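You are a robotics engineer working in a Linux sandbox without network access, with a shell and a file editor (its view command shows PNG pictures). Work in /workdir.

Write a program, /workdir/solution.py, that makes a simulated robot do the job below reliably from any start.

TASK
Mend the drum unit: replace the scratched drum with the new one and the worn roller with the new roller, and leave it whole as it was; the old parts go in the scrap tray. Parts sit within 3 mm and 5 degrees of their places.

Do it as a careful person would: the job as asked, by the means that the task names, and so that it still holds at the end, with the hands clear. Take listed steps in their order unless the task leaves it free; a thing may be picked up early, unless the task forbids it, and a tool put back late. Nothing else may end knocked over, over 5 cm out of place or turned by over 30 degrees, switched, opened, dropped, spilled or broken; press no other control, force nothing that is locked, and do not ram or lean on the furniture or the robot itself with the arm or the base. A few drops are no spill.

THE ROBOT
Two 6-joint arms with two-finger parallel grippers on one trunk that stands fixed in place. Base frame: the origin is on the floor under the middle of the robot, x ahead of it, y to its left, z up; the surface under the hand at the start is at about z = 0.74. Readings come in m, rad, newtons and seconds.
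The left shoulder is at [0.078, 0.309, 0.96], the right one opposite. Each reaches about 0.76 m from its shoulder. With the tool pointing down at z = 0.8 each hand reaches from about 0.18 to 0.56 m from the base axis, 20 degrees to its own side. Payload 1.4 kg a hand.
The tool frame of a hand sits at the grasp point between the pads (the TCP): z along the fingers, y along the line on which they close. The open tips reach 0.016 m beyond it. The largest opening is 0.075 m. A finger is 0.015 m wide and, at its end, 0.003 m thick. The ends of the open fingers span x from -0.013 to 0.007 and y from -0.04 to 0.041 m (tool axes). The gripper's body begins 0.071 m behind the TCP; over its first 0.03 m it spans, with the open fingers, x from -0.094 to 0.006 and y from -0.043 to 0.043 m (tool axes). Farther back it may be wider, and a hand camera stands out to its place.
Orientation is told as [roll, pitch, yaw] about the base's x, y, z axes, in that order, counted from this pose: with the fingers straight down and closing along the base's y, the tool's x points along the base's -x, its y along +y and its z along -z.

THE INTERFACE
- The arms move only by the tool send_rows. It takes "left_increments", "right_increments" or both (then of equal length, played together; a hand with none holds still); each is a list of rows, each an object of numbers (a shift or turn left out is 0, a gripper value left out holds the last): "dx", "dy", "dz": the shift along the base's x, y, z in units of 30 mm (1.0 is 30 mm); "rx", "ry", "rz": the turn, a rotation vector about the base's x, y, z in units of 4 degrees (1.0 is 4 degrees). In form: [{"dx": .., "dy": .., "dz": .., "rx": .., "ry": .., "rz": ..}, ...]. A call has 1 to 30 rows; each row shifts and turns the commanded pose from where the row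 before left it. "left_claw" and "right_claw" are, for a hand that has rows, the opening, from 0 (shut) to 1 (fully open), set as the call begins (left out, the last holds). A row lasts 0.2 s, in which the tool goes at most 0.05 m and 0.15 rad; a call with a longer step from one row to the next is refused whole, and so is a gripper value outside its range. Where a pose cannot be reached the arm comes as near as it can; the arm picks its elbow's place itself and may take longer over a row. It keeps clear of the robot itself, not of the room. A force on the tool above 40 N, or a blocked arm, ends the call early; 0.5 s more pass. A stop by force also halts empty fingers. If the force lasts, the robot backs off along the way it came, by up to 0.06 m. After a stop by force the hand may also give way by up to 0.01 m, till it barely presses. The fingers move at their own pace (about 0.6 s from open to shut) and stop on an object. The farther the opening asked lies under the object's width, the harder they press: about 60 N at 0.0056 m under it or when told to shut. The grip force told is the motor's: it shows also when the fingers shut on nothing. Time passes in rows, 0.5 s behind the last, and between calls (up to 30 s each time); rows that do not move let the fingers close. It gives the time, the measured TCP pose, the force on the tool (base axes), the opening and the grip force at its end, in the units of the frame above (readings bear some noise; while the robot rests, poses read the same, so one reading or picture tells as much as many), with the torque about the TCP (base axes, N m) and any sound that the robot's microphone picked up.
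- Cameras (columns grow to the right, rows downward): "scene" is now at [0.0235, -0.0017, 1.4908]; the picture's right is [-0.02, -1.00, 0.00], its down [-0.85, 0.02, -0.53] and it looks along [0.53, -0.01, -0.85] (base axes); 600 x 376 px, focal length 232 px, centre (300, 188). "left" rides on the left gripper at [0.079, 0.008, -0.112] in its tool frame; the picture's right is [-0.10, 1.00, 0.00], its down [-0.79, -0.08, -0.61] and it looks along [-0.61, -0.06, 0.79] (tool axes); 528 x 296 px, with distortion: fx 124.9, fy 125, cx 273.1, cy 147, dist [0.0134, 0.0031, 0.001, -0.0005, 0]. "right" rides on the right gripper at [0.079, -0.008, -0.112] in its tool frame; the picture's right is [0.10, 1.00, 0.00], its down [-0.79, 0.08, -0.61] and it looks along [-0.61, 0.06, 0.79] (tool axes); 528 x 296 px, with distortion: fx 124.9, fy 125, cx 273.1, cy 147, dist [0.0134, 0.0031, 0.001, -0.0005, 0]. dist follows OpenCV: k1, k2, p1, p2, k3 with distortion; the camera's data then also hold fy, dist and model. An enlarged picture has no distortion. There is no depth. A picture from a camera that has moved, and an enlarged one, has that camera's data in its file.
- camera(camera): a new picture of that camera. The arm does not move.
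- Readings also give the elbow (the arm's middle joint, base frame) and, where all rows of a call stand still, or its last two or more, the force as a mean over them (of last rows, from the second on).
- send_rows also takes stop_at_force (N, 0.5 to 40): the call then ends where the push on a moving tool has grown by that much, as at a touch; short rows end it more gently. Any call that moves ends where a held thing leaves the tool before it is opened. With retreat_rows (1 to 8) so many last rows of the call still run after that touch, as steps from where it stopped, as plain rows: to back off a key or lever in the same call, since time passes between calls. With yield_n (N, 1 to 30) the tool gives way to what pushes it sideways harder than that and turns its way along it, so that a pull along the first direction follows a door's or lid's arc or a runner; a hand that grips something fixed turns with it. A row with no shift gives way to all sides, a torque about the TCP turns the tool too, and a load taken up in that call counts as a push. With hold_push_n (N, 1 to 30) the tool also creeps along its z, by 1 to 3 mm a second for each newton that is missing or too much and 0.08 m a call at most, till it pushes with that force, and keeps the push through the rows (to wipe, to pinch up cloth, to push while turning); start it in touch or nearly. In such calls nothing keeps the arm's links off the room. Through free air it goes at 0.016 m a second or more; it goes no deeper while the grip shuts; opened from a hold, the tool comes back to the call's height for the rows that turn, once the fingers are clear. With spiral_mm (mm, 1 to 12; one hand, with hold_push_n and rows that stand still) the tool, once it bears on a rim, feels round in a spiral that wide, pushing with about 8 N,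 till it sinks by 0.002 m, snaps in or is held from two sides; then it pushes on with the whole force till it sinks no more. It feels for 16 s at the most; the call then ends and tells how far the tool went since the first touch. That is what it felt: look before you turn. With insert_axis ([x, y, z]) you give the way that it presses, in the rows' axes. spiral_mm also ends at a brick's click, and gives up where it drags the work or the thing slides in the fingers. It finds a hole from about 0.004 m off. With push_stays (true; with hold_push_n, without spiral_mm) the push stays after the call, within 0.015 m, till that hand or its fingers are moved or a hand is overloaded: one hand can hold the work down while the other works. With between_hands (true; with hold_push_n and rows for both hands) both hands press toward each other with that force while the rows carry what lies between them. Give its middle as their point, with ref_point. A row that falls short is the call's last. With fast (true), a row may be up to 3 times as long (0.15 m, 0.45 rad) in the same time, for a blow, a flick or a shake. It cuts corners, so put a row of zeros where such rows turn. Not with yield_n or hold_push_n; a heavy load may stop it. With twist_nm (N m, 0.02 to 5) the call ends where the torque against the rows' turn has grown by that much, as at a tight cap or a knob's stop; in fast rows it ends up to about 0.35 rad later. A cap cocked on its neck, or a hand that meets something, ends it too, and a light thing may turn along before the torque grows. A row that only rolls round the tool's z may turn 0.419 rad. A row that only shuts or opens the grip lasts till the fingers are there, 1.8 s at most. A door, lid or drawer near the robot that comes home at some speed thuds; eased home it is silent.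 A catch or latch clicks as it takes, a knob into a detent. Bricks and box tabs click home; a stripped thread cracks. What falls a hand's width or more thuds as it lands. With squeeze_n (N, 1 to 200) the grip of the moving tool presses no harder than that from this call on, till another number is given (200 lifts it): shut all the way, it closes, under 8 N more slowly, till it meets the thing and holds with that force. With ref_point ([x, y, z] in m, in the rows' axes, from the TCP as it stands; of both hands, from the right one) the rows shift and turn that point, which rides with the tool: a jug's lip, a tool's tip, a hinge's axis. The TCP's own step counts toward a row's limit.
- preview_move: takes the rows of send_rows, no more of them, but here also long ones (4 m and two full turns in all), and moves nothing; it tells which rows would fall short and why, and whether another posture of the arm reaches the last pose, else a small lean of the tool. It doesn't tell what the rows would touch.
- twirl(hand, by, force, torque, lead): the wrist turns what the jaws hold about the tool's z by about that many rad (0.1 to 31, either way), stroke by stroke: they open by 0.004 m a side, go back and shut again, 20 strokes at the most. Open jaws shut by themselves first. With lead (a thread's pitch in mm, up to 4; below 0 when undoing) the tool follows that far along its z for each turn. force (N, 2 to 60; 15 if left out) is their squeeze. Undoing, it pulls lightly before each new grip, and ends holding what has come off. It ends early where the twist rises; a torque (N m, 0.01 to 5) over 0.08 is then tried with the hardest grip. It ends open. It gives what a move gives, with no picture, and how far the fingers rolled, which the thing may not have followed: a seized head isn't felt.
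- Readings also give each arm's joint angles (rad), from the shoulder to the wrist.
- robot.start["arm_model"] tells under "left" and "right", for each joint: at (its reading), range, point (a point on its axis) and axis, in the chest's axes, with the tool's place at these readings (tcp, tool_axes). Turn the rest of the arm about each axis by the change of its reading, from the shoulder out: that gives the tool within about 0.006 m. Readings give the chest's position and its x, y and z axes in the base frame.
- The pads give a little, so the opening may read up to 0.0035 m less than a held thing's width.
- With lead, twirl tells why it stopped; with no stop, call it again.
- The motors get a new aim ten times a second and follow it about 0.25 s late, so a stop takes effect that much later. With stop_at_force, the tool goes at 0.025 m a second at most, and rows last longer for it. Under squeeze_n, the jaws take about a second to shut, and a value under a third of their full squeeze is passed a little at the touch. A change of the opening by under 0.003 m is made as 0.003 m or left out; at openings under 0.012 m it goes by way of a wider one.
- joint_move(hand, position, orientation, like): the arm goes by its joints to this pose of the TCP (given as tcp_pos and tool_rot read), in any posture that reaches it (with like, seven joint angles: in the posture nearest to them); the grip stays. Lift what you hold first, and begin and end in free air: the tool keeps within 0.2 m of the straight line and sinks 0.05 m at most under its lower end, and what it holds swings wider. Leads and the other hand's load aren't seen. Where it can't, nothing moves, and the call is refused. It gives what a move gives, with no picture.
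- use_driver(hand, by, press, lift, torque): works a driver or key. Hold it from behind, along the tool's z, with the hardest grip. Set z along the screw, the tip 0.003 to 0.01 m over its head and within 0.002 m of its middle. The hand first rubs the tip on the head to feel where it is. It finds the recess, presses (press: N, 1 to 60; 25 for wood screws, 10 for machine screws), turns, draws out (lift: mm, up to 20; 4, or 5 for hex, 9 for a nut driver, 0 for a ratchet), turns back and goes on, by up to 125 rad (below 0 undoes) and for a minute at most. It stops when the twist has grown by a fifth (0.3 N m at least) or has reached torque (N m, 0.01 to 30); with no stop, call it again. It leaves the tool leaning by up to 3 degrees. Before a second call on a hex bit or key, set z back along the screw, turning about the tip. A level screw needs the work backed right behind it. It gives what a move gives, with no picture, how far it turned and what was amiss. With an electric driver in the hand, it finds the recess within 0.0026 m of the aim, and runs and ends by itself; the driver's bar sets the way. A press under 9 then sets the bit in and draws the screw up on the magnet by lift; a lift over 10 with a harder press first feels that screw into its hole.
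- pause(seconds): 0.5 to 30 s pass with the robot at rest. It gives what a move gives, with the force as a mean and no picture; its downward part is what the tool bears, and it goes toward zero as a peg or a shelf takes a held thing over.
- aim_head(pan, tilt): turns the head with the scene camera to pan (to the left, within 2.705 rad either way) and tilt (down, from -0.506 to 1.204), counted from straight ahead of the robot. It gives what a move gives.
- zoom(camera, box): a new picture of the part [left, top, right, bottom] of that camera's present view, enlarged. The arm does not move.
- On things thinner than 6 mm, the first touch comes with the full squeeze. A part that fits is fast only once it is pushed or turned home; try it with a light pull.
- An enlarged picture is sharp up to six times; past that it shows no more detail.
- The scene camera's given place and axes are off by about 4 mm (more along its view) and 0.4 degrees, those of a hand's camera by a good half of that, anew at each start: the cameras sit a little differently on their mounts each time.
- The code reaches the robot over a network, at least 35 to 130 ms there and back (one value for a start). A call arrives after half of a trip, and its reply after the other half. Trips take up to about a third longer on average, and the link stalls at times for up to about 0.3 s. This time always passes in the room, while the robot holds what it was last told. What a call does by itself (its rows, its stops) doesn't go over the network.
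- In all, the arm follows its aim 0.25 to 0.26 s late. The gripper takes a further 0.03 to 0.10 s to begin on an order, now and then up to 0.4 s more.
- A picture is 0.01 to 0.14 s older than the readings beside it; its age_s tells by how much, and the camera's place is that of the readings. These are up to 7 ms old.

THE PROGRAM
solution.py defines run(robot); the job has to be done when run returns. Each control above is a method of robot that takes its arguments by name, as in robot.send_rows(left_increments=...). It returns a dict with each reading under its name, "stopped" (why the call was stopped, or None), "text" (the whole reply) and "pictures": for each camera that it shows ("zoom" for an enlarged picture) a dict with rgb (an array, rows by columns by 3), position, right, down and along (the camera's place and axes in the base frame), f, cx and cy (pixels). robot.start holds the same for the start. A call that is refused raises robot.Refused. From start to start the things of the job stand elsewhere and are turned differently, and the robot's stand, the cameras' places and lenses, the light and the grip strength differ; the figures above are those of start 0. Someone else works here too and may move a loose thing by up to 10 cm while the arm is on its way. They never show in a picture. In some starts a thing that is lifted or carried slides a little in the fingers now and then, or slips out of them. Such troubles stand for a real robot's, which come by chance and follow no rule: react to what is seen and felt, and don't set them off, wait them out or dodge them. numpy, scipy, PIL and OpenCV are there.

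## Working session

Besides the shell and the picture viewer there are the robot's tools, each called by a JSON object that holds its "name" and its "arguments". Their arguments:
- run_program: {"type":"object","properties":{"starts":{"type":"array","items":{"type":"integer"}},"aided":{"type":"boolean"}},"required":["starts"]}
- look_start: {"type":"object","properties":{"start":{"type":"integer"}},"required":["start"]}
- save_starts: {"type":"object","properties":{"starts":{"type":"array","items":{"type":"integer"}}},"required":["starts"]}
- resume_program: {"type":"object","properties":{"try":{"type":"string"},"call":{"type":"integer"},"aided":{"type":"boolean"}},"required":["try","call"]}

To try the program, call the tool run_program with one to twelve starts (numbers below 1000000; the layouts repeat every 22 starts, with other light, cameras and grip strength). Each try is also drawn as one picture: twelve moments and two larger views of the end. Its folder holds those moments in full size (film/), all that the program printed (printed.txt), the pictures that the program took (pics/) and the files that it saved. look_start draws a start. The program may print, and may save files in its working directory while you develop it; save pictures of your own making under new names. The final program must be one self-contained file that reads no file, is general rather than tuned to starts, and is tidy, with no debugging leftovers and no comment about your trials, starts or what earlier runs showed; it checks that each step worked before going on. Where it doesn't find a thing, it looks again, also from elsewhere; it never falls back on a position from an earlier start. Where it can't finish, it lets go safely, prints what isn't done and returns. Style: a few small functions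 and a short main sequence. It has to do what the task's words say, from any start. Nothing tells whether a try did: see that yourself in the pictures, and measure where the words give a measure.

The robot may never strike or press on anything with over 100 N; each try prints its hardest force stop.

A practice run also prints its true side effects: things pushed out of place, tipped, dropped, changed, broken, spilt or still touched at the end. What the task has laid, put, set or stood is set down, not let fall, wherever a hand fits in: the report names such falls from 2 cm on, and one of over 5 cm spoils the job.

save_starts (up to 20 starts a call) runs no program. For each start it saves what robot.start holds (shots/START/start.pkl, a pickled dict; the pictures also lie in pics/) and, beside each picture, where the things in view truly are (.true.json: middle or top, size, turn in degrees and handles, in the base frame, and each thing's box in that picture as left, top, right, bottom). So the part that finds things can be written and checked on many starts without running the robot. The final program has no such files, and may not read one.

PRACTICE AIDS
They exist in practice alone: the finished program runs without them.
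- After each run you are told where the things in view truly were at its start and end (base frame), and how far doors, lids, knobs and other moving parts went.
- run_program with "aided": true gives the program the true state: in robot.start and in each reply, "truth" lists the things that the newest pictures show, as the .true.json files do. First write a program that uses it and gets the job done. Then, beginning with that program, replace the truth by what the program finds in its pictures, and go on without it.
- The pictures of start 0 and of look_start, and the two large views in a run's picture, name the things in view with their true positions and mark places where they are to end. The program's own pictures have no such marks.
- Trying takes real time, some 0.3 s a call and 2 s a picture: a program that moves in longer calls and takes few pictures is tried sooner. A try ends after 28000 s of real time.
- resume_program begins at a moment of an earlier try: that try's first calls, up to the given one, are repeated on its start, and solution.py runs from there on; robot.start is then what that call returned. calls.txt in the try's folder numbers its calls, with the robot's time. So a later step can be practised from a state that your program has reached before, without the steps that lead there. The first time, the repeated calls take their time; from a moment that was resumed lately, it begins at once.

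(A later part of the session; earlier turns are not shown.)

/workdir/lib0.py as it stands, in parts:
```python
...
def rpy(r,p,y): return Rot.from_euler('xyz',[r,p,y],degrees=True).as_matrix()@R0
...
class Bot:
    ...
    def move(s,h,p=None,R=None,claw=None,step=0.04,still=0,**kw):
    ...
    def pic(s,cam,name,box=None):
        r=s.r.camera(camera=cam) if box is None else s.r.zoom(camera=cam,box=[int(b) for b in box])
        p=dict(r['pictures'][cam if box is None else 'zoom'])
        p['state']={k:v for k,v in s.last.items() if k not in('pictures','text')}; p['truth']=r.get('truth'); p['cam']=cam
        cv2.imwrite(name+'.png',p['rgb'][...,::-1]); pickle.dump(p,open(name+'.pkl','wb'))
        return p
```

View /workdir/v/a.png

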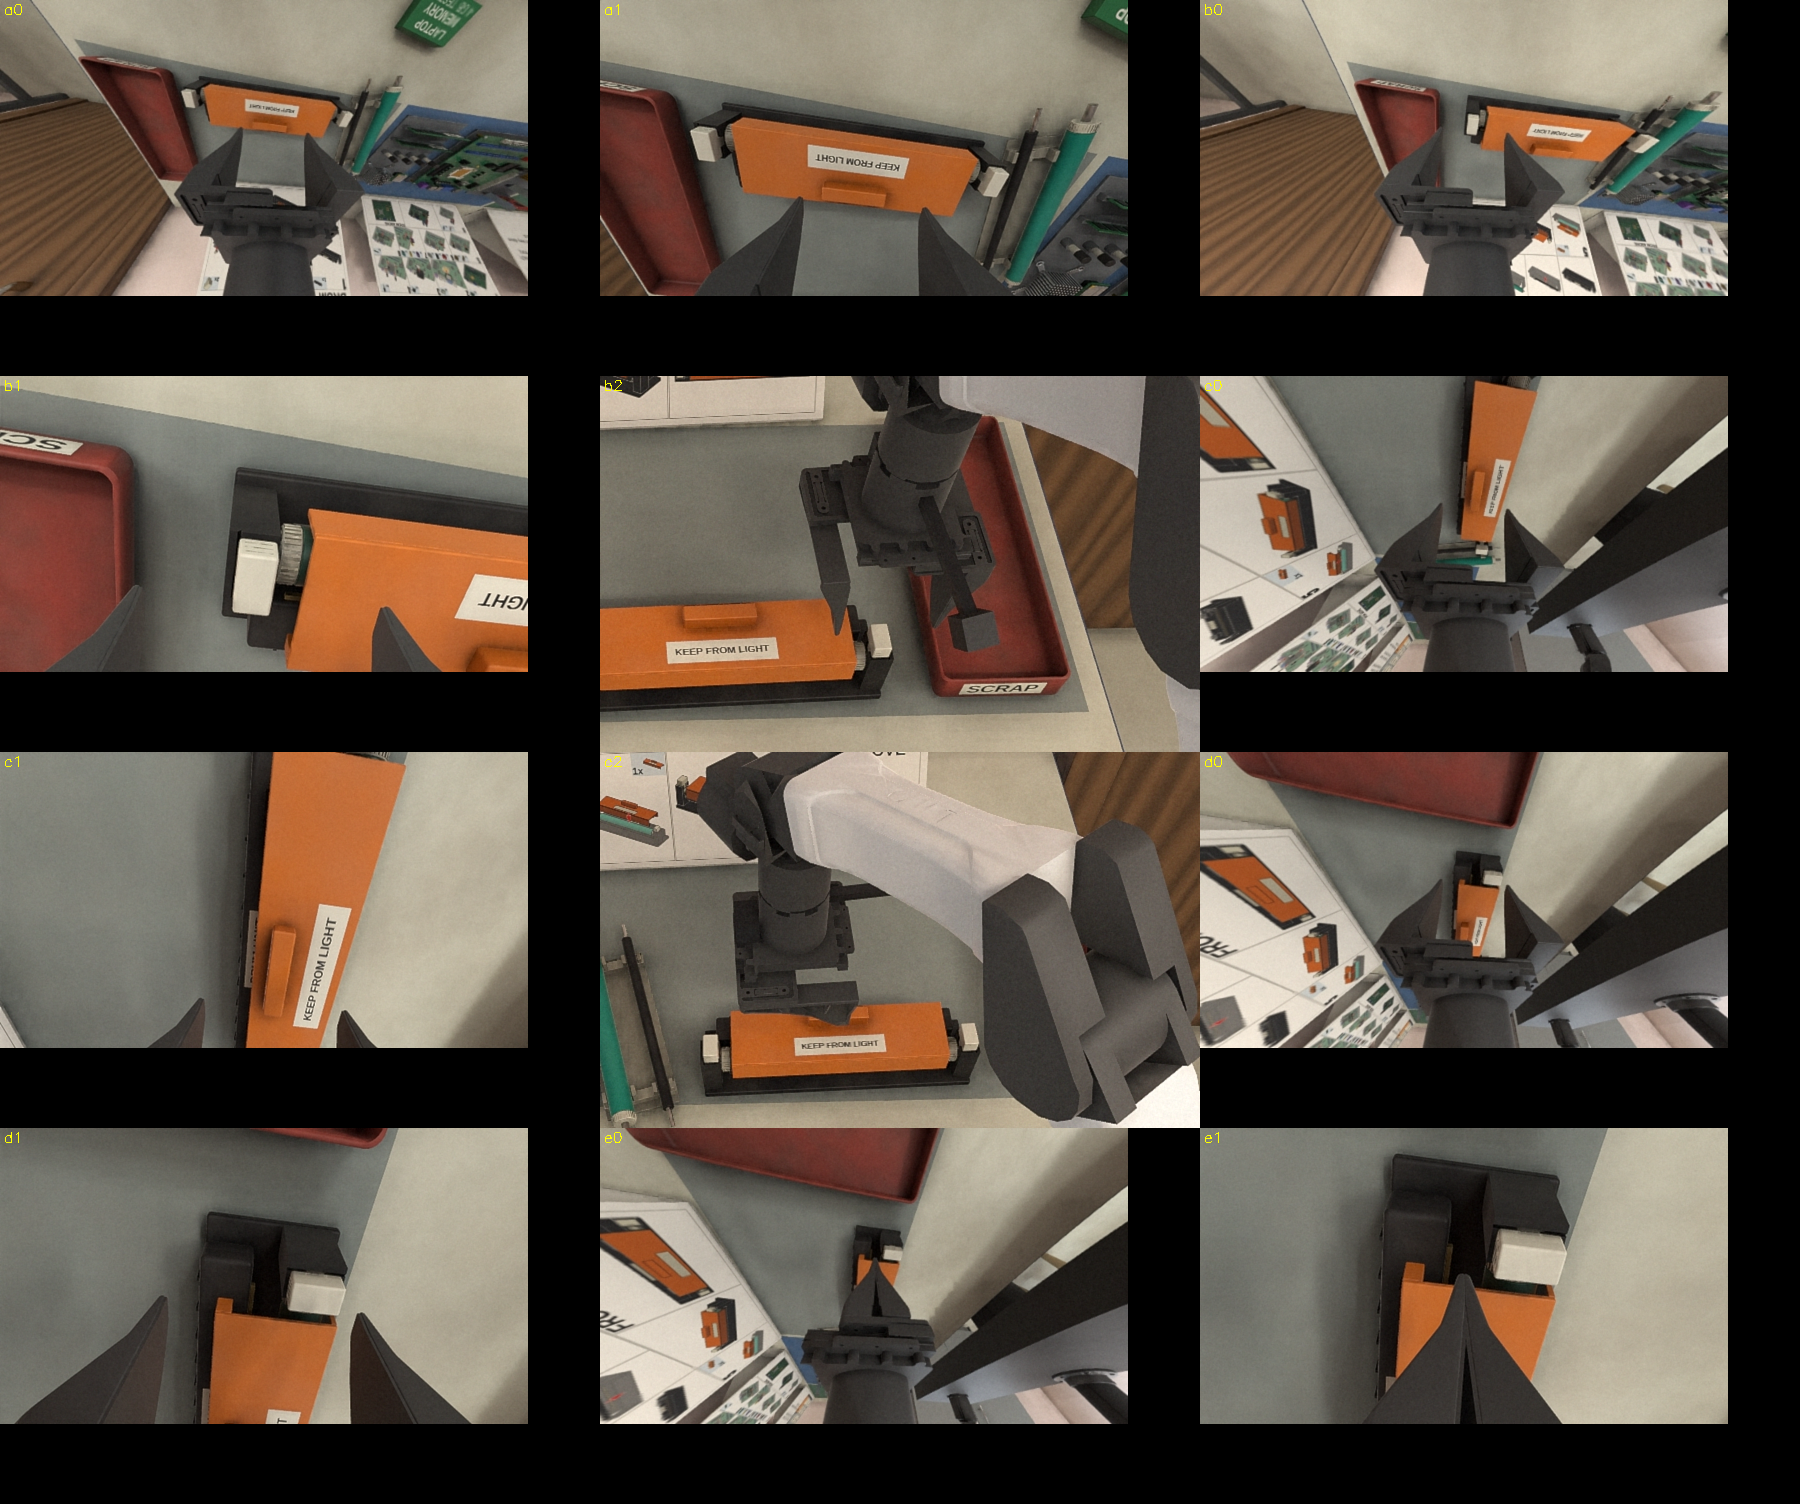

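```bash
cd /workdir; cat > e.py <<'E'
def run(robot):
    b=Bot(robot); h='right'
    b.pic('scene','s0',[268,165,368,227])
    b.pic('scene','s1',[270,180,320,212]);b.pic('scene','s2',[315,178,365,210])
    b.move(h,[0.42,-0.073,0.88]); b.move(h)
    b.pic(h,'a0'); b.pic(h,'a1',[165,50,365,162]); b.pic(h,'a2',[160,65,260,121]);b.pic(h,'a3',[280,80,380,136])
    b.move(h,[0.47,-0.2,0.87],rpy(0,-35,0)); b.move(h)
    b.pic(h,'b0'); b.pic(h,'b1',[200,20,400,132]);b.pic(h,'b2',[220,40,320,96])
    b.move(h,[0.54,-0.15,0.85],rpy(0,0,0)); b.move(h)
    b.pic(h,'c0'); b.pic(h,'c1',[200,0,400,112]);b.pic(h,'c2',[190,0,290,56])
    b.move(h,[0.42,-0.17,0.86],rpy(0,0,92)); b.move(h)
    b.pic(h,'d0'); b.pic(h,'d1',[180,40,380,152]); b.pic(h,'d2',[220,50,320,106])
    b.move(h,[0.36,-0.26,0.87],rpy(0,0,92)); b.move(h,[0.36,-0.2,0.83],rpy(0,0,60)); b.move(h)
    b.pic(h,'e0'); b.pic(h,'e1',[140,60,340,172])
    b.move(h,[0.33,-0.12,0.86],rpy(0,0,0)); b.move(h,[0.33,-0.12,0.80],rpy(0,-20,0)); b.move(h)
    b.pic(h,'f0'); b.pic(h,'f1',[180,70,400,190])
E
cat lib0.py e.py > solution.py
```

```text
(no output)
```

{"name": "run_program", "arguments": {"starts": [0]}}

```text
start 0: the program ran to its end; ended at 20 s after 34 calls; force stops 0; side effects: none; picture: runs/005_start0/film.png
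truly, at the start (base frame, m): drum housing middle [0.441, -0.073, 0.77], turned -88.0 degrees; new roller middle [0.486, 0.13, 0.758], turned 15.0 degrees; new drum middle [0.474, 0.173, 0.764], turned 15.0 degrees; drum guard middle [0.436, -0.073, 0.796], turned -88.0 degrees; bearing clip middle [0.418, 0.055, 0.802], turned -88.0 degrees; bearing clip middle [0.425, -0.201, 0.802], turned -88.0 degrees; scratched drum middle [0.422, -0.073, 0.784], turned -88.0 degrees; scrap top [0.555, -0.313, 0.744], turned -90.0 degrees; memory card middle [0.435, 0.312, 0.761], turned -90.0 degrees; memory card middle [0.47, 0.312, 0.761], turned -90.0 degrees; push pin middle [0.512, 0.369, 0.766], turned 90.0 degrees; push pin middle [0.512, 0.331, 0.766], turned 90.0 degrees; push pin middle [0.512, 0.293, 0.766], turned 90.0 degrees; main board middle [0.52, 0.54, 0.759], turned -90.0 degrees; scrap tray middle [0.555, -0.313, 0.756], turned -90.0 degrees; push pin middle [0.512, 0.255, 0.766], turned 90.0 degrees
truly, at the end (base frame, m): drum housing middle [0.441, -0.073, 0.77], turned -88.0 degrees; new roller middle [0.486, 0.13, 0.758], turned 15.0 degrees; new drum middle [0.474, 0.173, 0.764], turned 15.0 degrees; drum guard middle [0.436, -0.073, 0.796], turned -88.0 degrees; bearing clip middle [0.418, 0.055, 0.802], turned -88.0 degrees; bearing clip middle [0.425, -0.201, 0.802], turned -88.0 degrees; scratched drum middle [0.422, -0.073, 0.784], turned -88.0 degrees; worn roller middle [0.422, -0.073, 0.766], turned -88.0 degrees; scrap top [0.555, -0.313, 0.744], turned -90.0 degrees; memory carton middle [0.275, 0.14, 0.748], turned -98.0 degrees; memory card middle [0.435, 0.312, 0.761], turned -90.0 degrees; scrap tray middle [0.555, -0.313,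 0.756], turned -90.0 degrees; memory card middle [0.47, 0.312, 0.761], turned -90.0 degrees; push pin middle [0.512, 0.369, 0.766], turned 90.0 degrees; push pin middle [0.512, 0.331, 0.766], turned 90.0 degrees; roller rest middle [0.479, 0.154, 0.752], turned 15.0 degrees
 0.5 -0.1  0.3] err [ 2.1  0.4 -2.6] [ 0.3 -0.1  0.1] F [-3.1, -2.2, -0.1] gap 0.075 0.0 q [0.508, 0.82, 0.0, 1.08, 1.236, 1.564, 0.503] None [] 
 right t 4.6 p [ 0.471  -0.1985  0.8687] rpy [ -0.  -34.9  -0.2] err [ 1.   1.5 -1.3] [ 0.   0.1 -0.2] F [4.6, 2.2, -0.1] gap 0.075 0.0 q [0.281, 0.319, 0.0, 1.983, 0.25, 1.731, 0.234] None [] 
 right t 5.4 p [ 0.4709 -0.1986  0.8685] rpy [  0.  -34.8  -0.2] err [ 0.9  1.4 -1.5] [ 0.   0.2 -0.2] F [2.6, 1.0, -1.5] gap 0.075 0.0 q [0.281, 0.319, 0.0, 1.983, 0.251, 1.731, 0.236] None [] 
 right t 7.1 p [ 0.5305 -0.1581  0.8526] rpy [-0.1 -4.9  0.1] err [-9.5 -8.1  2.6] [-0.1 -4.9  0.1] F [-7.2, -2.3, -0.5] gap 0.075 0.0 q [0.278, 1.18, 0.0, 0.49, 1.389, 1.597, 0.276] None [] 
 right t 7.9 p [ 0.5307 -0.1582  0.8528] rpy [-0.2 -4.9  0.1] err [-9.3 -8.2  2.8] [-0.2 -4.9  0.1] F [-2.7, -0.7, -0.7] gap 0.075 0.1 q [0.278, 1.182, 0.0, 0.489, 1.391, 1.597, 0.274] None [] 
 right t 11.2 p [ 0.4096 -0.1794  0.862 ] rpy [ 0.  -4.7 91.8] err [-10.4  -9.4   2. ] [ 4.7  0.2 -0.2] F [5.3, 2.3, 0.4] gap 0.075 0.1 q [0.408, 0.478, 0.0, 1.691, 0.941, 1.494, -1.192] None [] 
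 right t 11.9 p [ 0.4092 -0.1794  0.8616] rpy [ 0.1 -4.8 91.8] err [-10.8  -9.4   1.6] [ 4.8  0.3 -0.2] F [2.7, 1.3, 0.2] gap 0.075 0.1 q [0.408, 0.48, 0.0, 1.693, 0.941, 1.492, -1.192] None [] 
 right t 13.3 p [ 0.3497 -0.2706  0.8696] rpy [-0.1 -4.6 91.8] err [-10.3 -10.6  -0.4] [ 4.6  0.  -0.2] F [3.5, 1.3, -0.9] gap 0.075 0.1 q [0.204, 0.173, 0.0, 2.077, 0.876, 1.492, -1.396] None [] 
 right t 14.7 p [ 0.3472 -0.2094  0.8307] rpy [ 0.4 -4.9 60.3] err [-12.8  -9.4   0.7] [ 4.5 -2.1  0.3] F [-1.4, -0.8, 2.8] gap 0.075 0.0 q [0.365, 0.335, 0.0, 2.042, 0.702, 1.511, -0.686] None [] 
 right t 15.5 p [ 0.3472 -0.2094  0.8308] rpy [ 0.4 -4.9 60.3] err [-12.8  -9.4   0.8] [ 4.5 -2.1  0.3] F [-0.9, -1.3, 0.3] gap 0.075 0.1 q [0.365, 0.335, 0.0, 2.042, 0.702, 1.511, -0.686] None [] 
 right t 17.8 p [ 0.3211 -0.1307  0.8615] rpy [ 0.2 -4.5  0.2] err [ -8.9 -10.7   1.5] [ 0.2 -4.5  0.2] F [-0.9, -1.1, -1.8] gap 0.075 0.1 q [0.525, 0.319, 0.0, 1.925, 0.827, 1.607, 0.52] None [] 
 right t 18.9 p [ 0.3198 -0.1305  0.8024] rpy [ -0.2 -24.7   0.4] err [-10.2 -10.5   2.4] [-0.1 -4.7  0.3] F [2.5, 1.7, -0.6] gap 0.075 0.0 q [0.635, 0.229, 0.0, 2.354, 0.206, 1.822, 0.585] None [] 
 right t 19.7 p [ 0.3195 -0.1305  0.8021] rpy [ -0.2 -24.6   0.4] err [-10.5 -10.5   2.1] [-0.1 -4.6  0.3] F [0.0, 0.5, -0.5] gap 0.075 0.1 q [0.635, 0.229, 0.0, 2.354, 0.206, 1.822, 0.585] None []
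```

```bash
cd /workdir/runs/005_start0; cat > ../../tile.py <<'E'
import sys,cv2,numpy as np
def tile(files,out,cols=2,scale=1.0,gamma=1.0):
    ims=[]
    for f in files:
        im=cv2.imread(f) if isinstance(f,str) else f
        if gamma!=1: im=(255*(im/255.)**gamma).astype(np.uint8)
        if scale!=1: im=cv2.resize(im,None,fx=scale,fy=scale,interpolation=cv2.INTER_CUBIC if scale>1 else cv2.INTER_AREA)
        if isinstance(f,str): cv2.putText(im,f.split('/')[-1][:-4],(3,14),0,0.5,(0,255,255),1)
        ims.append(im)
    rows=[ims[i:i+cols] for i in range(0,len(ims),cols)]
    W=max(sum(i.shape[1] for i in r) for r in rows); H=sum(max(i.shape[0] for i in r) for r in rows)
    m=np.zeros((H,W,3),np.uint8); y=0
    for r in rows:
        x=0
        for i in r: m[y:y+i.shape[0],x:x+i.shape[1]]=i; x+=i.shape[1]
        y+=max(i.shape[0] for i in r)
    cv2.imwrite(out,m)
if __name__=='__main__':
    tile(sys.argv[5:],sys.argv[1],int(sys.argv[2]),float(sys.argv[3]),float(sys.argv[4]))
E
python3 ../../tile.py ../../v/a.png 3 1.0 0.6 a1.png a2.png a3.png b1.png b2.png c1.png c2.png d1.png d2.png e1.png f0.png f1.png
```

```text
(no output)
```

View /workdir/v/a.png

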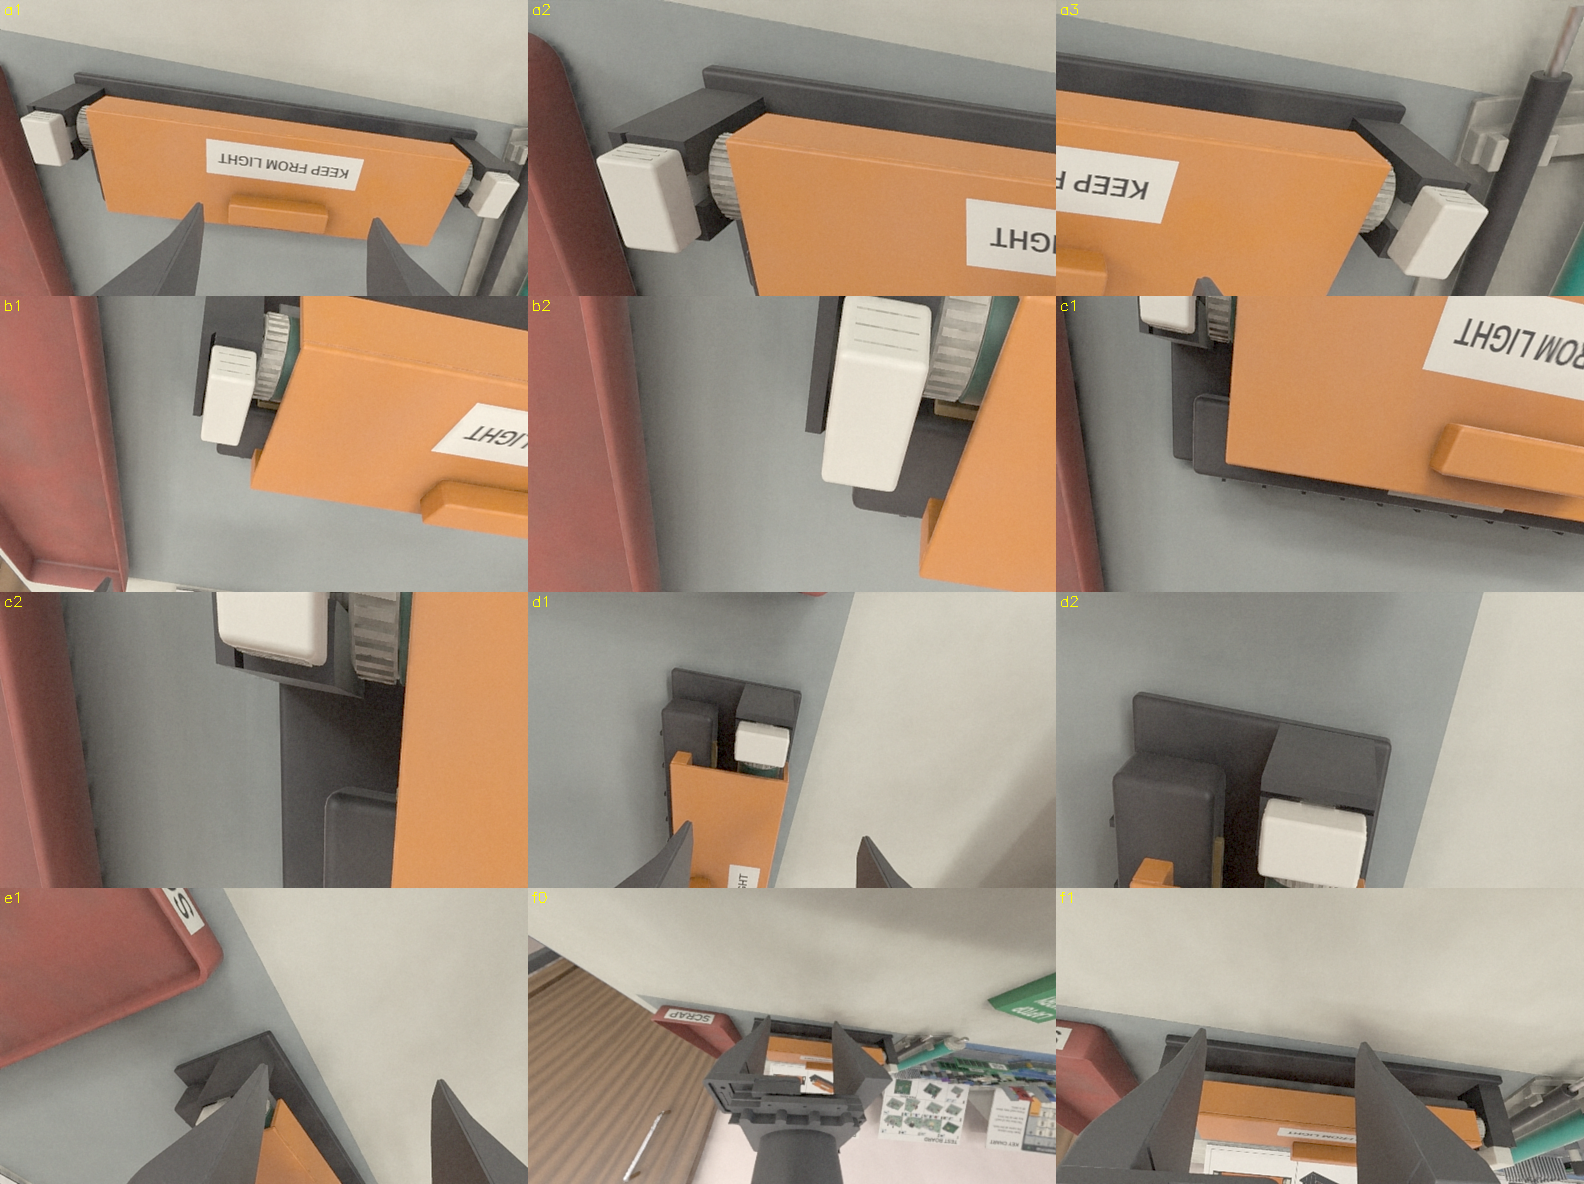

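```bash
cd /workdir; cat > vis.py <<'E'
import itertools
import numpy as np, cv2
from scipy.spatial import ConvexHull
from scipy.spatial.transform import Rotation as Rot

COL={'bg':(112,114,104),'black':(38,36,38),'orange':(205,105,35),'white':(205,198,182),'teal':(25,125,100),'steel':(140,128,120),'red':(115,35,32),'grey':(115,112,100),'amber':(110,85,35)}
def pose(p=(0,0,0),R=np.eye(3)):
    T=np.eye(4); T[:3,:3]=R; T[:3,3]=p; return T
def twist(x): return pose(x[:3],Rot.from_rotvec(x[3:]).as_matrix())
def untwist(T): return np.r_[T[:3,3],Rot.from_matrix(T[:3,:3]).as_rotvec()]
def flat(x,y,yaw,z=0.74): return pose((x,y,z),Rot.from_euler('z',yaw).as_matrix())
def ap(T,P): return np.asarray(P)@T[:3,:3].T+T[:3,3]
inv=np.linalg.inv
class Solid:
    def __init__(s,pts,col,use=True):
        pts=np.asarray(pts,float)/1000; h=ConvexHull(pts); s.col=col; s.pts=pts; s.use=use
        s.planes=np.unique(h.equations.round(9),axis=0)
        E=[]
        for i,(tri,nb) in enumerate(zip(h.simplices,h.neighbors)):
            for k in range(3):
                if nb[k]>i and h.equations[i,:3]@h.equations[nb[k],:3]<0.99999: E.append((tri[k-1],tri[k-2],i,nb[k]))
        E=np.array(E); s.idx=E[:,:2]; s.faces=h.equations[E[:,2:]]; s.mid=pts.mean(0)
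def boxpts(u,v,w,r=0):
    c=np.array(list(itertools.product(u,v,w)),float)
    if not r: return c
    sg=np.sign(c-c.mean(0))
    d=np.array([[1,0,0],[0,1,0],[0,0,1],[.707,.707,0],[.707,0,.707],[0,.707,.707],[.577,.577,.577]])
    return (c[:,None]+sg[:,None]*r*(d[None]-1)).reshape(-1,3)
def rodpts(u,r,n=32):
    a=np.arange(n)*2*np.pi/n
    return np.array([(x,r*np.cos(t),r*np.sin(t)) for x in u for t in a])
class View:
    def __init__(s,p):
        s.p=p; s.rgb=p['rgb']; s.f=p['f']; s.c=np.array([p['cx'],p['cy']])-0.5
        if 'dist' in p:
            K=np.array([[p['f'],0,s.c[0]],[0,p['fy'],s.c[1]],[0,0,1]]); K2=K.copy(); K2[1,1]=s.f
            s.rgb=cv2.undistort(s.rgb,K,np.array(p['dist'],float),None,K2)
        s.img=cv2.GaussianBlur(s.rgb.astype(np.float32),(0,0),0.8)
        s.T=pose(p['position'],Rot.from_matrix(np.array([p['right'],p['down'],p['along']]).T).as_matrix())
        s.size=np.array(s.rgb.shape[1::-1])
    def pix(s,P): return P[...,:2]/np.maximum(P[...,2:],1e-4)*s.f+s.c
    def ray(s,px):
        px=np.asarray(px,float); return np.concatenate([(px-s.c)/s.f,np.ones(px.shape[:-1]+(1,))],-1)
    def on_plane(s,px,z,T=None):
        T=s.T if T is None else T
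        d=s.ray(px)@T[:3,:3].T; return T[:3,3]+d*((z-T[2,3])/d[...,2:])
    def sample(s,px):
        px=px.astype(np.float32); return cv2.remap(s.img,px[...,0],px[...,1],cv2.INTER_LINEAR,borderMode=cv2.BORDER_REPLICATE)
def cast(scene,rays):
    """scene: list of (solid, T cam<-body); index of the first solid each ray meets"""
    best=np.full(len(rays),np.inf); who=np.full(len(rays),-1)
    for k,(sol,T) in enumerate(scene):
        n=sol.planes[:,:3]@T[:3,:3].T; d=sol.planes[:,3]-n@T[:3,3]
        a=rays@n.T; a[np.abs(a)<1e-12]=1e-12; t=-d/a
        lo=np.where(a<0,t,0).max(1); hi=np.where(a>0,t,np.inf).min(1)
        hit=(lo<hi)&(lo<best); best[hit]=lo[hit]; who[hit]=k
    return who
def outline(v,scene,gap=5,margin=2.0,keep_same=False):
    """visible outline samples"""
    out=[]
    for k,(sol,T) in enumerate(scene):
        if not sol.use: continue
        eye=np.r_[inv(T)[:3,3],1]; side=sol.faces@eye
        idx=sol.idx[side[:,0]*side[:,1]<0]
        if not len(idx): continue
        A,B=ap(T,sol.pts[idx[:,0]]),ap(T,sol.pts[idx[:,1]])
        L=np.linalg.norm(A-B,axis=1)*v.f/np.maximum(np.minimum(A[:,2],B[:,2]),0.05)
        n=np.minimum(np.floor(L/gap+0.6),150).astype(int)
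        e=np.repeat(np.arange(len(n)),n)
        if not len(e): continue
        t=(np.concatenate([np.arange(m) for m in n])+0.5)/n[e]
        P=A[e]+(B-A)[e]*t[:,None]
        N=np.cross(A,B)[e]; N*=-np.sign(N@ap(T,sol.mid))[:,None]
        N=N[:,:2]/np.linalg.norm(N[:,:2],axis=1,keepdims=True)
        px=v.pix(P); ok=(P[:,2]>0.02)&(px>4).all(1)&(px<v.size-5).all(1)
        out.append(np.c_[np.full(len(e),k),px,N,idx[e],t][ok])
    if not out: return None
    o=np.vstack(out); k=o[:,0].astype(int); px=o[:,1:3]; N=o[:,3:5]
    inner=cast(scene,v.ray(px-margin*N)); outer=cast(scene,v.ray(px+margin*N))
    names=np.array([s.col for s,_ in scene]+['bg'])
    ok=(inner==k)&(names[outer]!='hand')
    if not keep_same: ok&=names[outer]!=names[k]
    o=o[ok]; k=k[ok]
    return dict(k=k,px=o[:,1:3],n=o[:,3:5],i=o[:,5].astype(int),j=o[:,6].astype(int),t=o[:,7],cin=names[k],cout=names[outer[ok]])
def contrast(a,b):
    if 'orange' in (a,b): d=np.array([1,-0.3,-0.7])*(1 if a=='orange' else -1)
    elif 'teal' in (a,b) and 'black' not in (a,b): d=np.array([-1,0.65,0.35])*(1 if a=='teal' else -1)
    elif 'red' in (a,b): d=np.array([1,-0.6,-0.6])*(1 if a=='red' else -1)
    else: d=np.array(COL[a],float)-COL[b]
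    return d/(np.linalg.norm(d)+1e-9)
def search(v,o,reach,soft=None):
    s=np.arange(-reach-1,reach+1.01,0.5); tan=o['n'][:,::-1]*[1,-1]
    base=o['px'][:,None]+s[None,:,None]*o['n'][:,None]
    prof=sum(v.sample(base+k*tan[:,None]) for k in(-1.5,0,1.5))/3
    D=np.array([contrast(a,b) for a,b in zip(o['cin'],o['cout'])])
    g=np.einsum('nsc,nc->ns',prof[:,:-2]-prof[:,2:],D); s=s[1:-1]
    peak=(g[:,1:-1]>=g[:,:-2])&(g[:,1:-1]>g[:,2:])
    sc=np.where(peak,g[:,1:-1],0)*np.exp(-0.5*(s[1:-1]/(0.8*reach))**2)
    m=sc.argmax(1)+1; r=np.arange(len(m)); a,b,c=g[r,m-1],g[r,m],g[r,m+1]
    off=s[m]+0.25*(a-c)/np.minimum(a-2*b+c,-1e-6)
    return np.where(sc.max(1)>0,off,0),np.where(sc.max(1)>0,b,0)
def draw(v,scene,scale=2,gamma=0.6,o=None,off=None,ok=None):
    im=cv2.resize((255*(v.rgb/255.)**gamma).astype(np.uint8),None,fx=scale,fy=scale,interpolation=cv2.INTER_CUBIC)
    if o is None: o=outline(v,scene,gap=2.5,margin=0.5,keep_same=True)
    if o is not None:
        for q in o['px']: cv2.circle(im,tuple(((q+0.5)*scale*16-8).astype(int)),10,(0,255,255),-1,cv2.LINE_8,4)
    return im[...,::-1].copy()
E
cat > model.py <<'E'
from vis import *
P0=dict(bu=139,bv0=-39,bv1=37,bw=6,pu0=122,pu1=139,pv=16,pw=60,ax=-19,hu=127,hv0=8,hv1=36,hw=48,
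 gu=108,gv0=-36.5,gv1=26.5,gw=67,gs=35,gb=50,ku=30,kv0=8,kv1=20,kw=77,lu=45,lv0=-29,lv1=-9,cu=128,cx=7,cv=12,cw0=60,cw=74,dw=44,dr=12,du=114,fu=120.5,fr=12)
def spec(p):
    g=lambda k:p[k]; ax=p['ax']; S={}
    H=[(boxpts((-p['bu'],p['bu']),(p['bv0'],p['bv1']),(0,p['bw']),1.5),'black'),
       (boxpts((-p['hu'],p['hu']),(p['hv0'],p['hv1']),(p['bw']-3,p['hw']),3),'black')]
    for s in(-1,1): H.append((boxpts((s*p['pu0'],s*p['pu1']),(ax-p['pv'],ax+p['pv']),(p['bw']-1,p['pw'])),'black'))
    S['housing']=H
    S['guard']=[(boxpts((-p['gu'],p['gu']),(p['gv0'],p['gv1']),(p['gw']-2,p['gw'])),'orange'),
      (boxpts((-p['gu'],p['gu']),(p['gv0'],p['gv0']+2),(p['gs'],p['gw']-1)),'orange'),
      (boxpts((-p['gu'],p['gu']),(p['gv1']-6,p['gv1']),(p['gb'],p['gw']-1)),'orange'),
      (boxpts((-p['ku'],p['ku']),(p['kv0'],p['kv1']),(p['gw']-3,p['kw']),2),'orange'),
      (boxpts((-p['lu'],p['lu']),(p['lv0'],p['lv1']),(p['gw']-1,p['gw']+0.1)),'white')]
    S['clips']=[(boxpts((s*p['cu']-p['cx'],s*p['cu']+p['cx']),(ax-p['cv'],ax+p['cv']),(p['cw0'],p['cw']),2),'white') for s in(-1,1)]
    o=np.array([0,ax,p['dw']])
    S['drum']=[(rodpts((-p['du'],p['du']),p['dr'])+o,'teal')]+[(rodpts((s*p['du'],s*p['fu']),p['fr'])+o,'white') for s in(-1,1)]
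    return S
def solids(p,names):
    S=spec(p); return [Solid(a,c) for n in names for a,c in S[n]]
E
cat > t1.py <<'E'
from model import *
import pickle; from tile import tile
U=flat(0.441,-0.073,np.radians(-88.3))
S=solids(P0,['housing','guard','clips','drum'])
ims=[]
for n in ['s0','a1','b1','d1','c1','f1']:
    v=View(pickle.load(open(f'runs/005_start0/{n}.pkl','rb')))
    ims.append(draw(v,[(s,inv(v.T)@U) for s in S],1.5))
tile(ims,'v/a.png',2)
E
python3 t1.py
```

```text
(no output)
```

View /workdir/v/a.png

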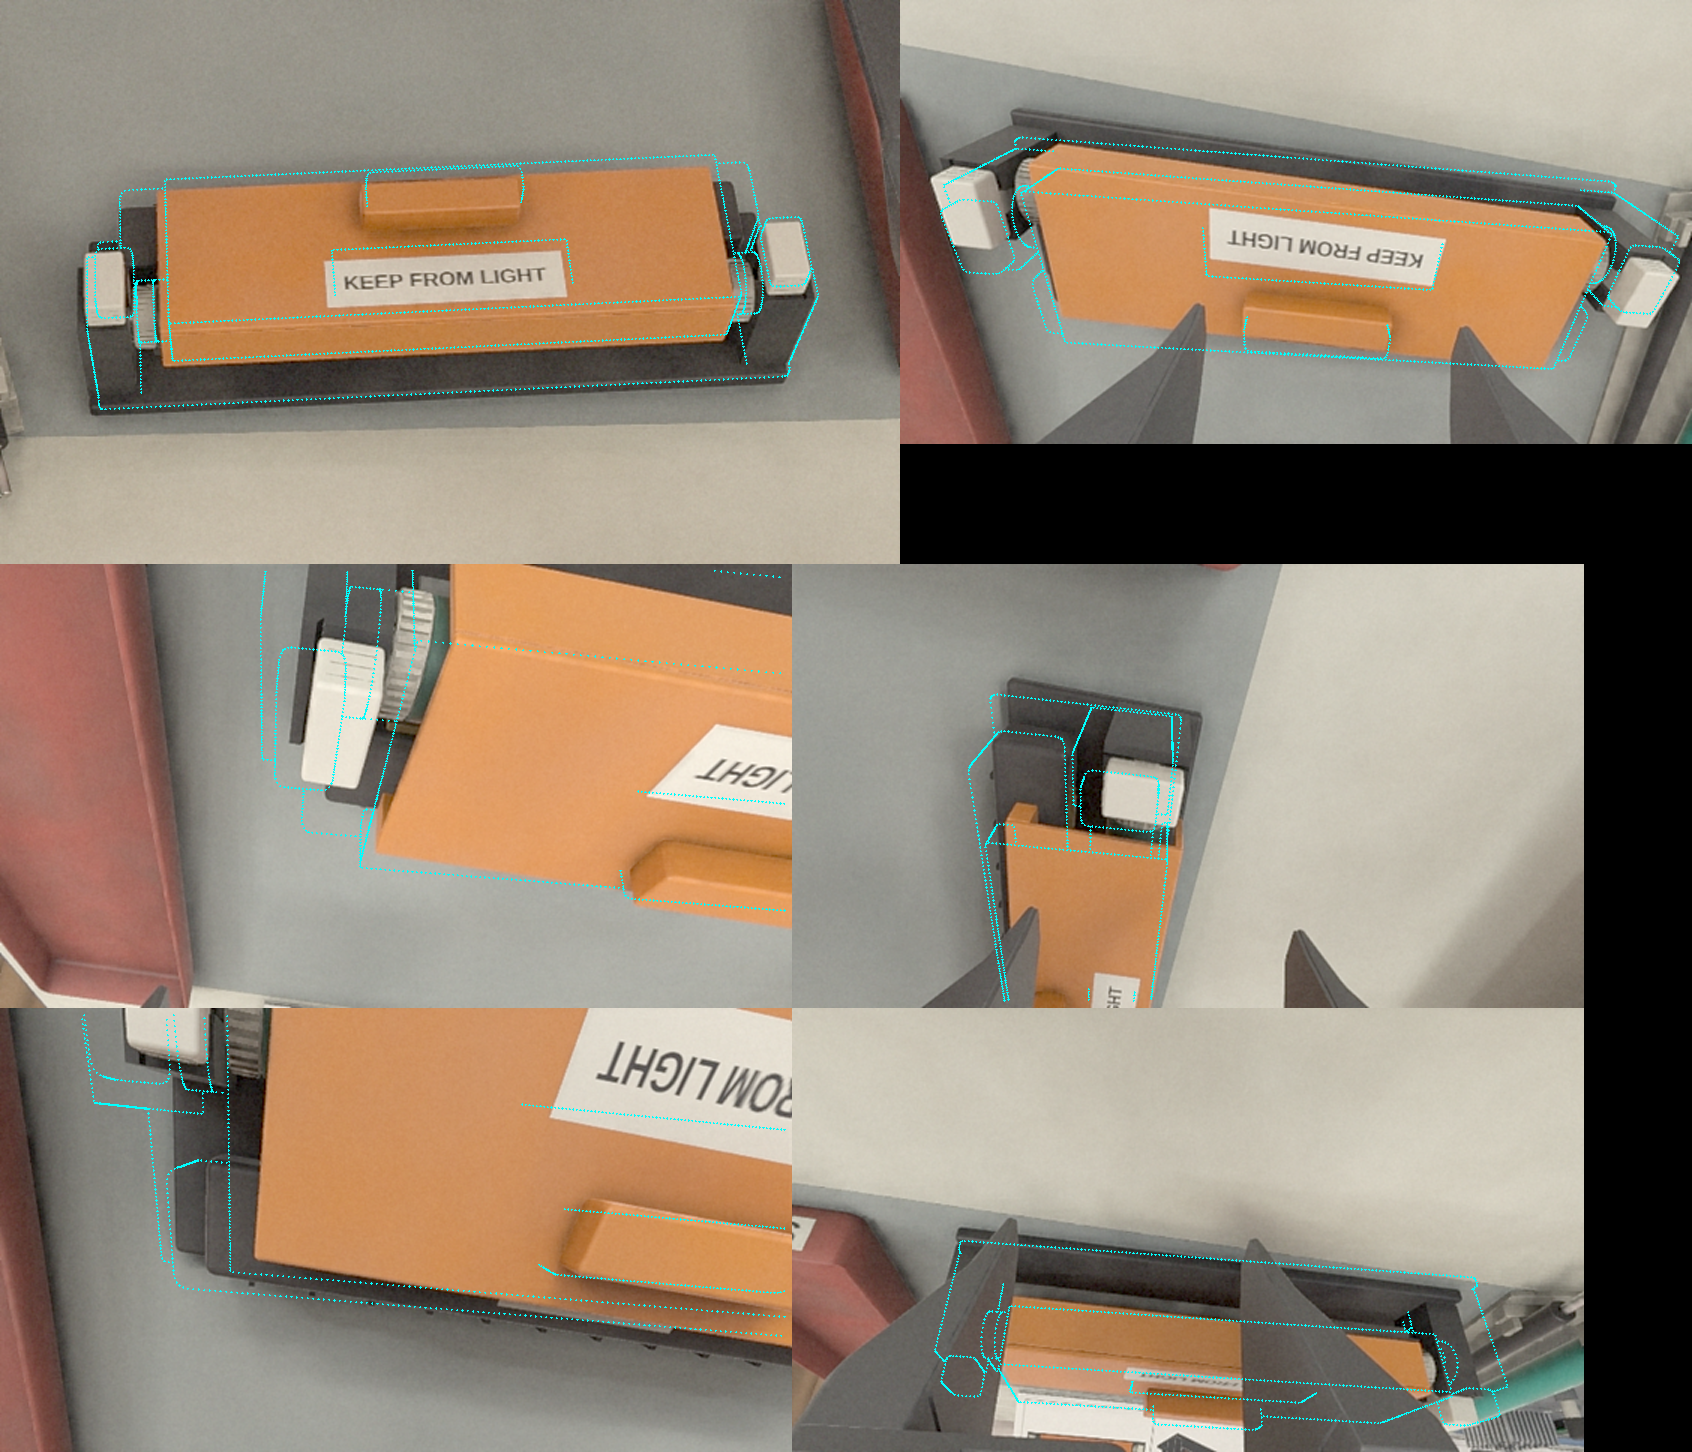

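```bash
cd /workdir; cat > e.py <<'E'
def run(robot):
    b=Bot(robot)
    for h,y in(('right',-0.1),('left',0.3)):
        b.move(h,[0.25,y,0.80],rpy(0,0,0)); b.move(h)
        for g in(1,0.667,0.333,0.16,0):
            b.move(h,claw=g,still=2); b.pic(h,f'{h}{int(g*100)}',[163,100,383,224]); b.pic(h,f'{h}t{int(g*100)}',[223,110,323,166])
        b.pic(h,h+'full',[0,0,528,296])
        if h=='right':
            b.move(h,[0.28,-0.02,0.86],rpy(0,-10,0),claw=0.2)
            b.move(h,[0.40,-0.02,1.0],rpy(0,-50,0)); b.move(h)
            def z(n):
                p=b.pic('scene',n+'0'); X=b.pose(h)[0]-p['position']; u=p['cx']+p['f']*(X@p['right'])/(X@p['along']); v=p['cy']+p['f']*(X@p['down'])/(X@p['along'])
                b.pic('scene',n,[u-50,v-30,u+50,v+33])
            z('front')
            b.move(h,[0.30,0.08,0.95],rpy(80,0,0)); b.move(h); z('side')
            b.move(h,[0.30,0.08,0.95],rpy(0,-80,90)); b.move(h); z('side2')
            b.move(h,[0.30,-0.25,0.95],rpy(0,0,0))
E
cat lib0.py e.py > solution.py
```

```text
(no output)
```

{"name": "run_program", "arguments": {"starts": [0]}}

```text
start 0: the program ran to its end; ended at 36 s after 50 calls; force stops 0; side effects: none; picture: runs/006_start0/film.png
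truly, at the start (base frame, m): drum housing middle [0.441, -0.073, 0.77], turned -88.0 degrees; new roller middle [0.486, 0.13, 0.758], turned 15.0 degrees; new drum middle [0.474, 0.173, 0.764], turned 15.0 degrees; drum guard middle [0.436, -0.073, 0.796], turned -88.0 degrees; bearing clip middle [0.418, 0.055, 0.802], turned -88.0 degrees; bearing clip middle [0.425, -0.201, 0.802], turned -88.0 degrees; scratched drum middle [0.422, -0.073, 0.784], turned -88.0 degrees; scrap top [0.555, -0.313, 0.744], turned -90.0 degrees; memory card middle [0.435, 0.312, 0.761], turned -90.0 degrees; memory card middle [0.47, 0.312, 0.761], turned -90.0 degrees; push pin middle [0.512, 0.369, 0.766], turned 90.0 degrees; push pin middle [0.512, 0.331, 0.766], turned 90.0 degrees; push pin middle [0.512, 0.293, 0.766], turned 90.0 degrees; main board middle [0.52, 0.54, 0.759], turned -90.0 degrees; scrap tray middle [0.555, -0.313, 0.756], turned -90.0 degrees; push pin middle [0.512, 0.255, 0.766], turned 90.0 degrees
truly, at the end (base frame, m): drum housing middle [0.441, -0.073, 0.77], turned -88.0 degrees; new roller middle [0.486, 0.13, 0.758], turned 15.0 degrees; new drum middle [0.474, 0.173, 0.764], turned 15.0 degrees; drum guard middle [0.436, -0.073, 0.796], turned -88.0 degrees; bearing clip middle [0.418, 0.055, 0.802], turned -88.0 degrees; bearing clip middle [0.425, -0.201, 0.802], turned -88.0 degrees; scratched drum middle [0.422, -0.073, 0.784], turned -88.0 degrees; worn roller middle [0.422, -0.073, 0.766], turned -88.0 degrees; scrap top [0.555, -0.313, 0.744], turned -90.0 degrees; memory carton middle [0.275, 0.14, 0.748], turned -98.0 degrees; memory card middle [0.435, 0.312, 0.761], turned -90.0 degrees; memory card middle [0.47, 0.312, 0.761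], turned -90.0 degrees; push pin middle [0.512, 0.293, 0.766], turned 90.0 degrees; push pin middle [0.512, 0.331, 0.766], turned 90.0 degrees; push pin middle [0.512, 0.255, 0.766], turned 90.0 degrees; push pin middle [0.512, 0.369, 0.766], turned 90.0 degrees
, 0.644] None [] 
 right t 13.9 p [ 0.4011 -0.0204  0.9999] rpy [  0.  -49.6  -0.1] err [ 1.1 -0.4 -0.1] [ 0.   0.4 -0.1] F [0.6, 2.1, 0.0] gap 0.0151 0.2 q [0.857, 0.204, 0.0, 1.681, 0.6, 2.183, 0.642] None [] 
 right t 17.0 p [0.2999 0.0797 0.9513] rpy [80.  -0.2 -0.4] err [-0.1 -0.3  1.3] [ 0.  -0.2 -0.4] F [0.0, -0.5, 2.4] gap 0.0151 0.1 q [0.651, 0.429, 0.0, 2.293, -0.871, 0.679, 1.347] None [] 
 right t 17.8 p [0.2998 0.0797 0.9512] rpy [80.  -0.2 -0.4] err [-0.2 -0.3  1.2] [ 0.  -0.2 -0.4] F [0.3, -0.7, 1.0] gap 0.0151 0.1 q [0.651, 0.429, 0.0, 2.293, -0.871, 0.679, 1.346] None [] 
 right t 20.9 p [0.2997 0.0799 0.9487] rpy [  1.2 -79.8  88.8] err [-0.3 -0.1 -1.3] [-0.2  0.2 -0. ] F [1.7, 1.5, -1.4] gap 0.0151 0.1 q [0.75, 0.218, 0.0, 2.374, -0.764, 0.768, -0.183] None [] 
 right t 21.7 p [0.2996 0.0799 0.9486] rpy [  1.4 -79.8  88.6] err [-0.4 -0.1 -1.4] [-0.2  0.2 -0.1] F [2.5, 1.0, -1.2] gap 0.0151 0.0 q [0.75, 0.22, 0.0, 2.374, -0.764, 0.766, -0.183] None [] 
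 right t 25.4 p [ 0.2997 -0.2493  0.9515] rpy [ 0.3 -0.2  0.3] err [-0.3  0.7  1.5] [ 0.3 -0.2  0.3] F [-4.5, -1.2, -2.1] gap 0.0151 0.1 q [0.175, 0.065, 0.0, 1.871, 1.201, 1.567, 0.169] None [] 
 left t 27.2 p [0.2499 0.2997 0.8039] rpy [-0.1  0.  -0.2] err [-0.1 -0.3  3.9] [-0.1  0.  -0.2] F [0.4, -0.2, 2.0] gap 0.075 0.0 q [0.0, 0.133, 0.0, 2.459, 0.548, 1.569, -0.003] None [] 
 left t 28.0 p [0.25   0.2995 0.8031] rpy [-0.2  0.  -0.2] err [ 0.  -0.5  3.1] [-0.2  0.  -0.2] F [-0.4, 0.8, 0.8] gap 0.075 0.0 q [0.0, 0.134, 0.0, 2.459, 0.548, 1.567, -0.003] None [] 
 left t 29.1 p [0.25   0.2995 0.8031] rpy [-0.2  0.  -0.2] err [ 0.  -0.5  3.1] [-0.2  0.  -0.2] F [-0.3, 0.4, 0.6] gap 0.075 0.1 q [0.0, 0.134, 0.0, 2.459, 0.548, 1.567, -0.003] None [] 
 left t 30.6 p [0.2502 0.3004 0.8032] rpy [-0.2  0.   0.1] err [0.2 0.4 3.2] [-0.2 -0.   0.1] F [0.0, -0.2, 0.5] gap 0.0501 0.0 q [-0.005, 0.134, 0.0, 2.459, 0.548, 1.567, -0.003] None [] 
 left t 32.2 p [0.2502 0.3003 0.8032] rpy [-0.2  0.   0. ] err [0.2 0.3 3.2] [-0.2  0.   0. ] F [0.1, 0.0, 0.0] gap 0.0249 0.1 q [-0.003, 0.134, 0.0, 2.459, 0.548, 1.567, -0.003] None [] 
 left t 33.7 p [0.2503 0.3002 0.8032] rpy [-0.2  0.   0. ] err [0.3 0.2 3.2] [-0.2  0.   0. ] F [-0.7, -0.5, 0.9] gap 0.012 0.0 q [-0.003, 0.134, 0.0, 2.459, 0.548, 1.567, -0.003] None [] 
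 left t 35.4 p [0.2503 0.3001 0.8032] rpy [-0.2  0.   0. ] err [0.3 0.1 3.2] [-0.2  0.   0. ] F [-0.7, -0.7, -0.4] gap 0.0 45.8 q [-0.003, 0.134, 0.0, 2.459, 0.548, 1.567, -0.003] None []
```

```bash
cd /workdir/runs/006_start0; python3 ../../tile.py ../../v/a.png 3 1.0 0.6 right100.png right33.png right0.png rightt100.png rightt33.png rightt0.png left100.png leftt33.png leftfull.png front.png side.png side2.png
```

```text
(no output)
```

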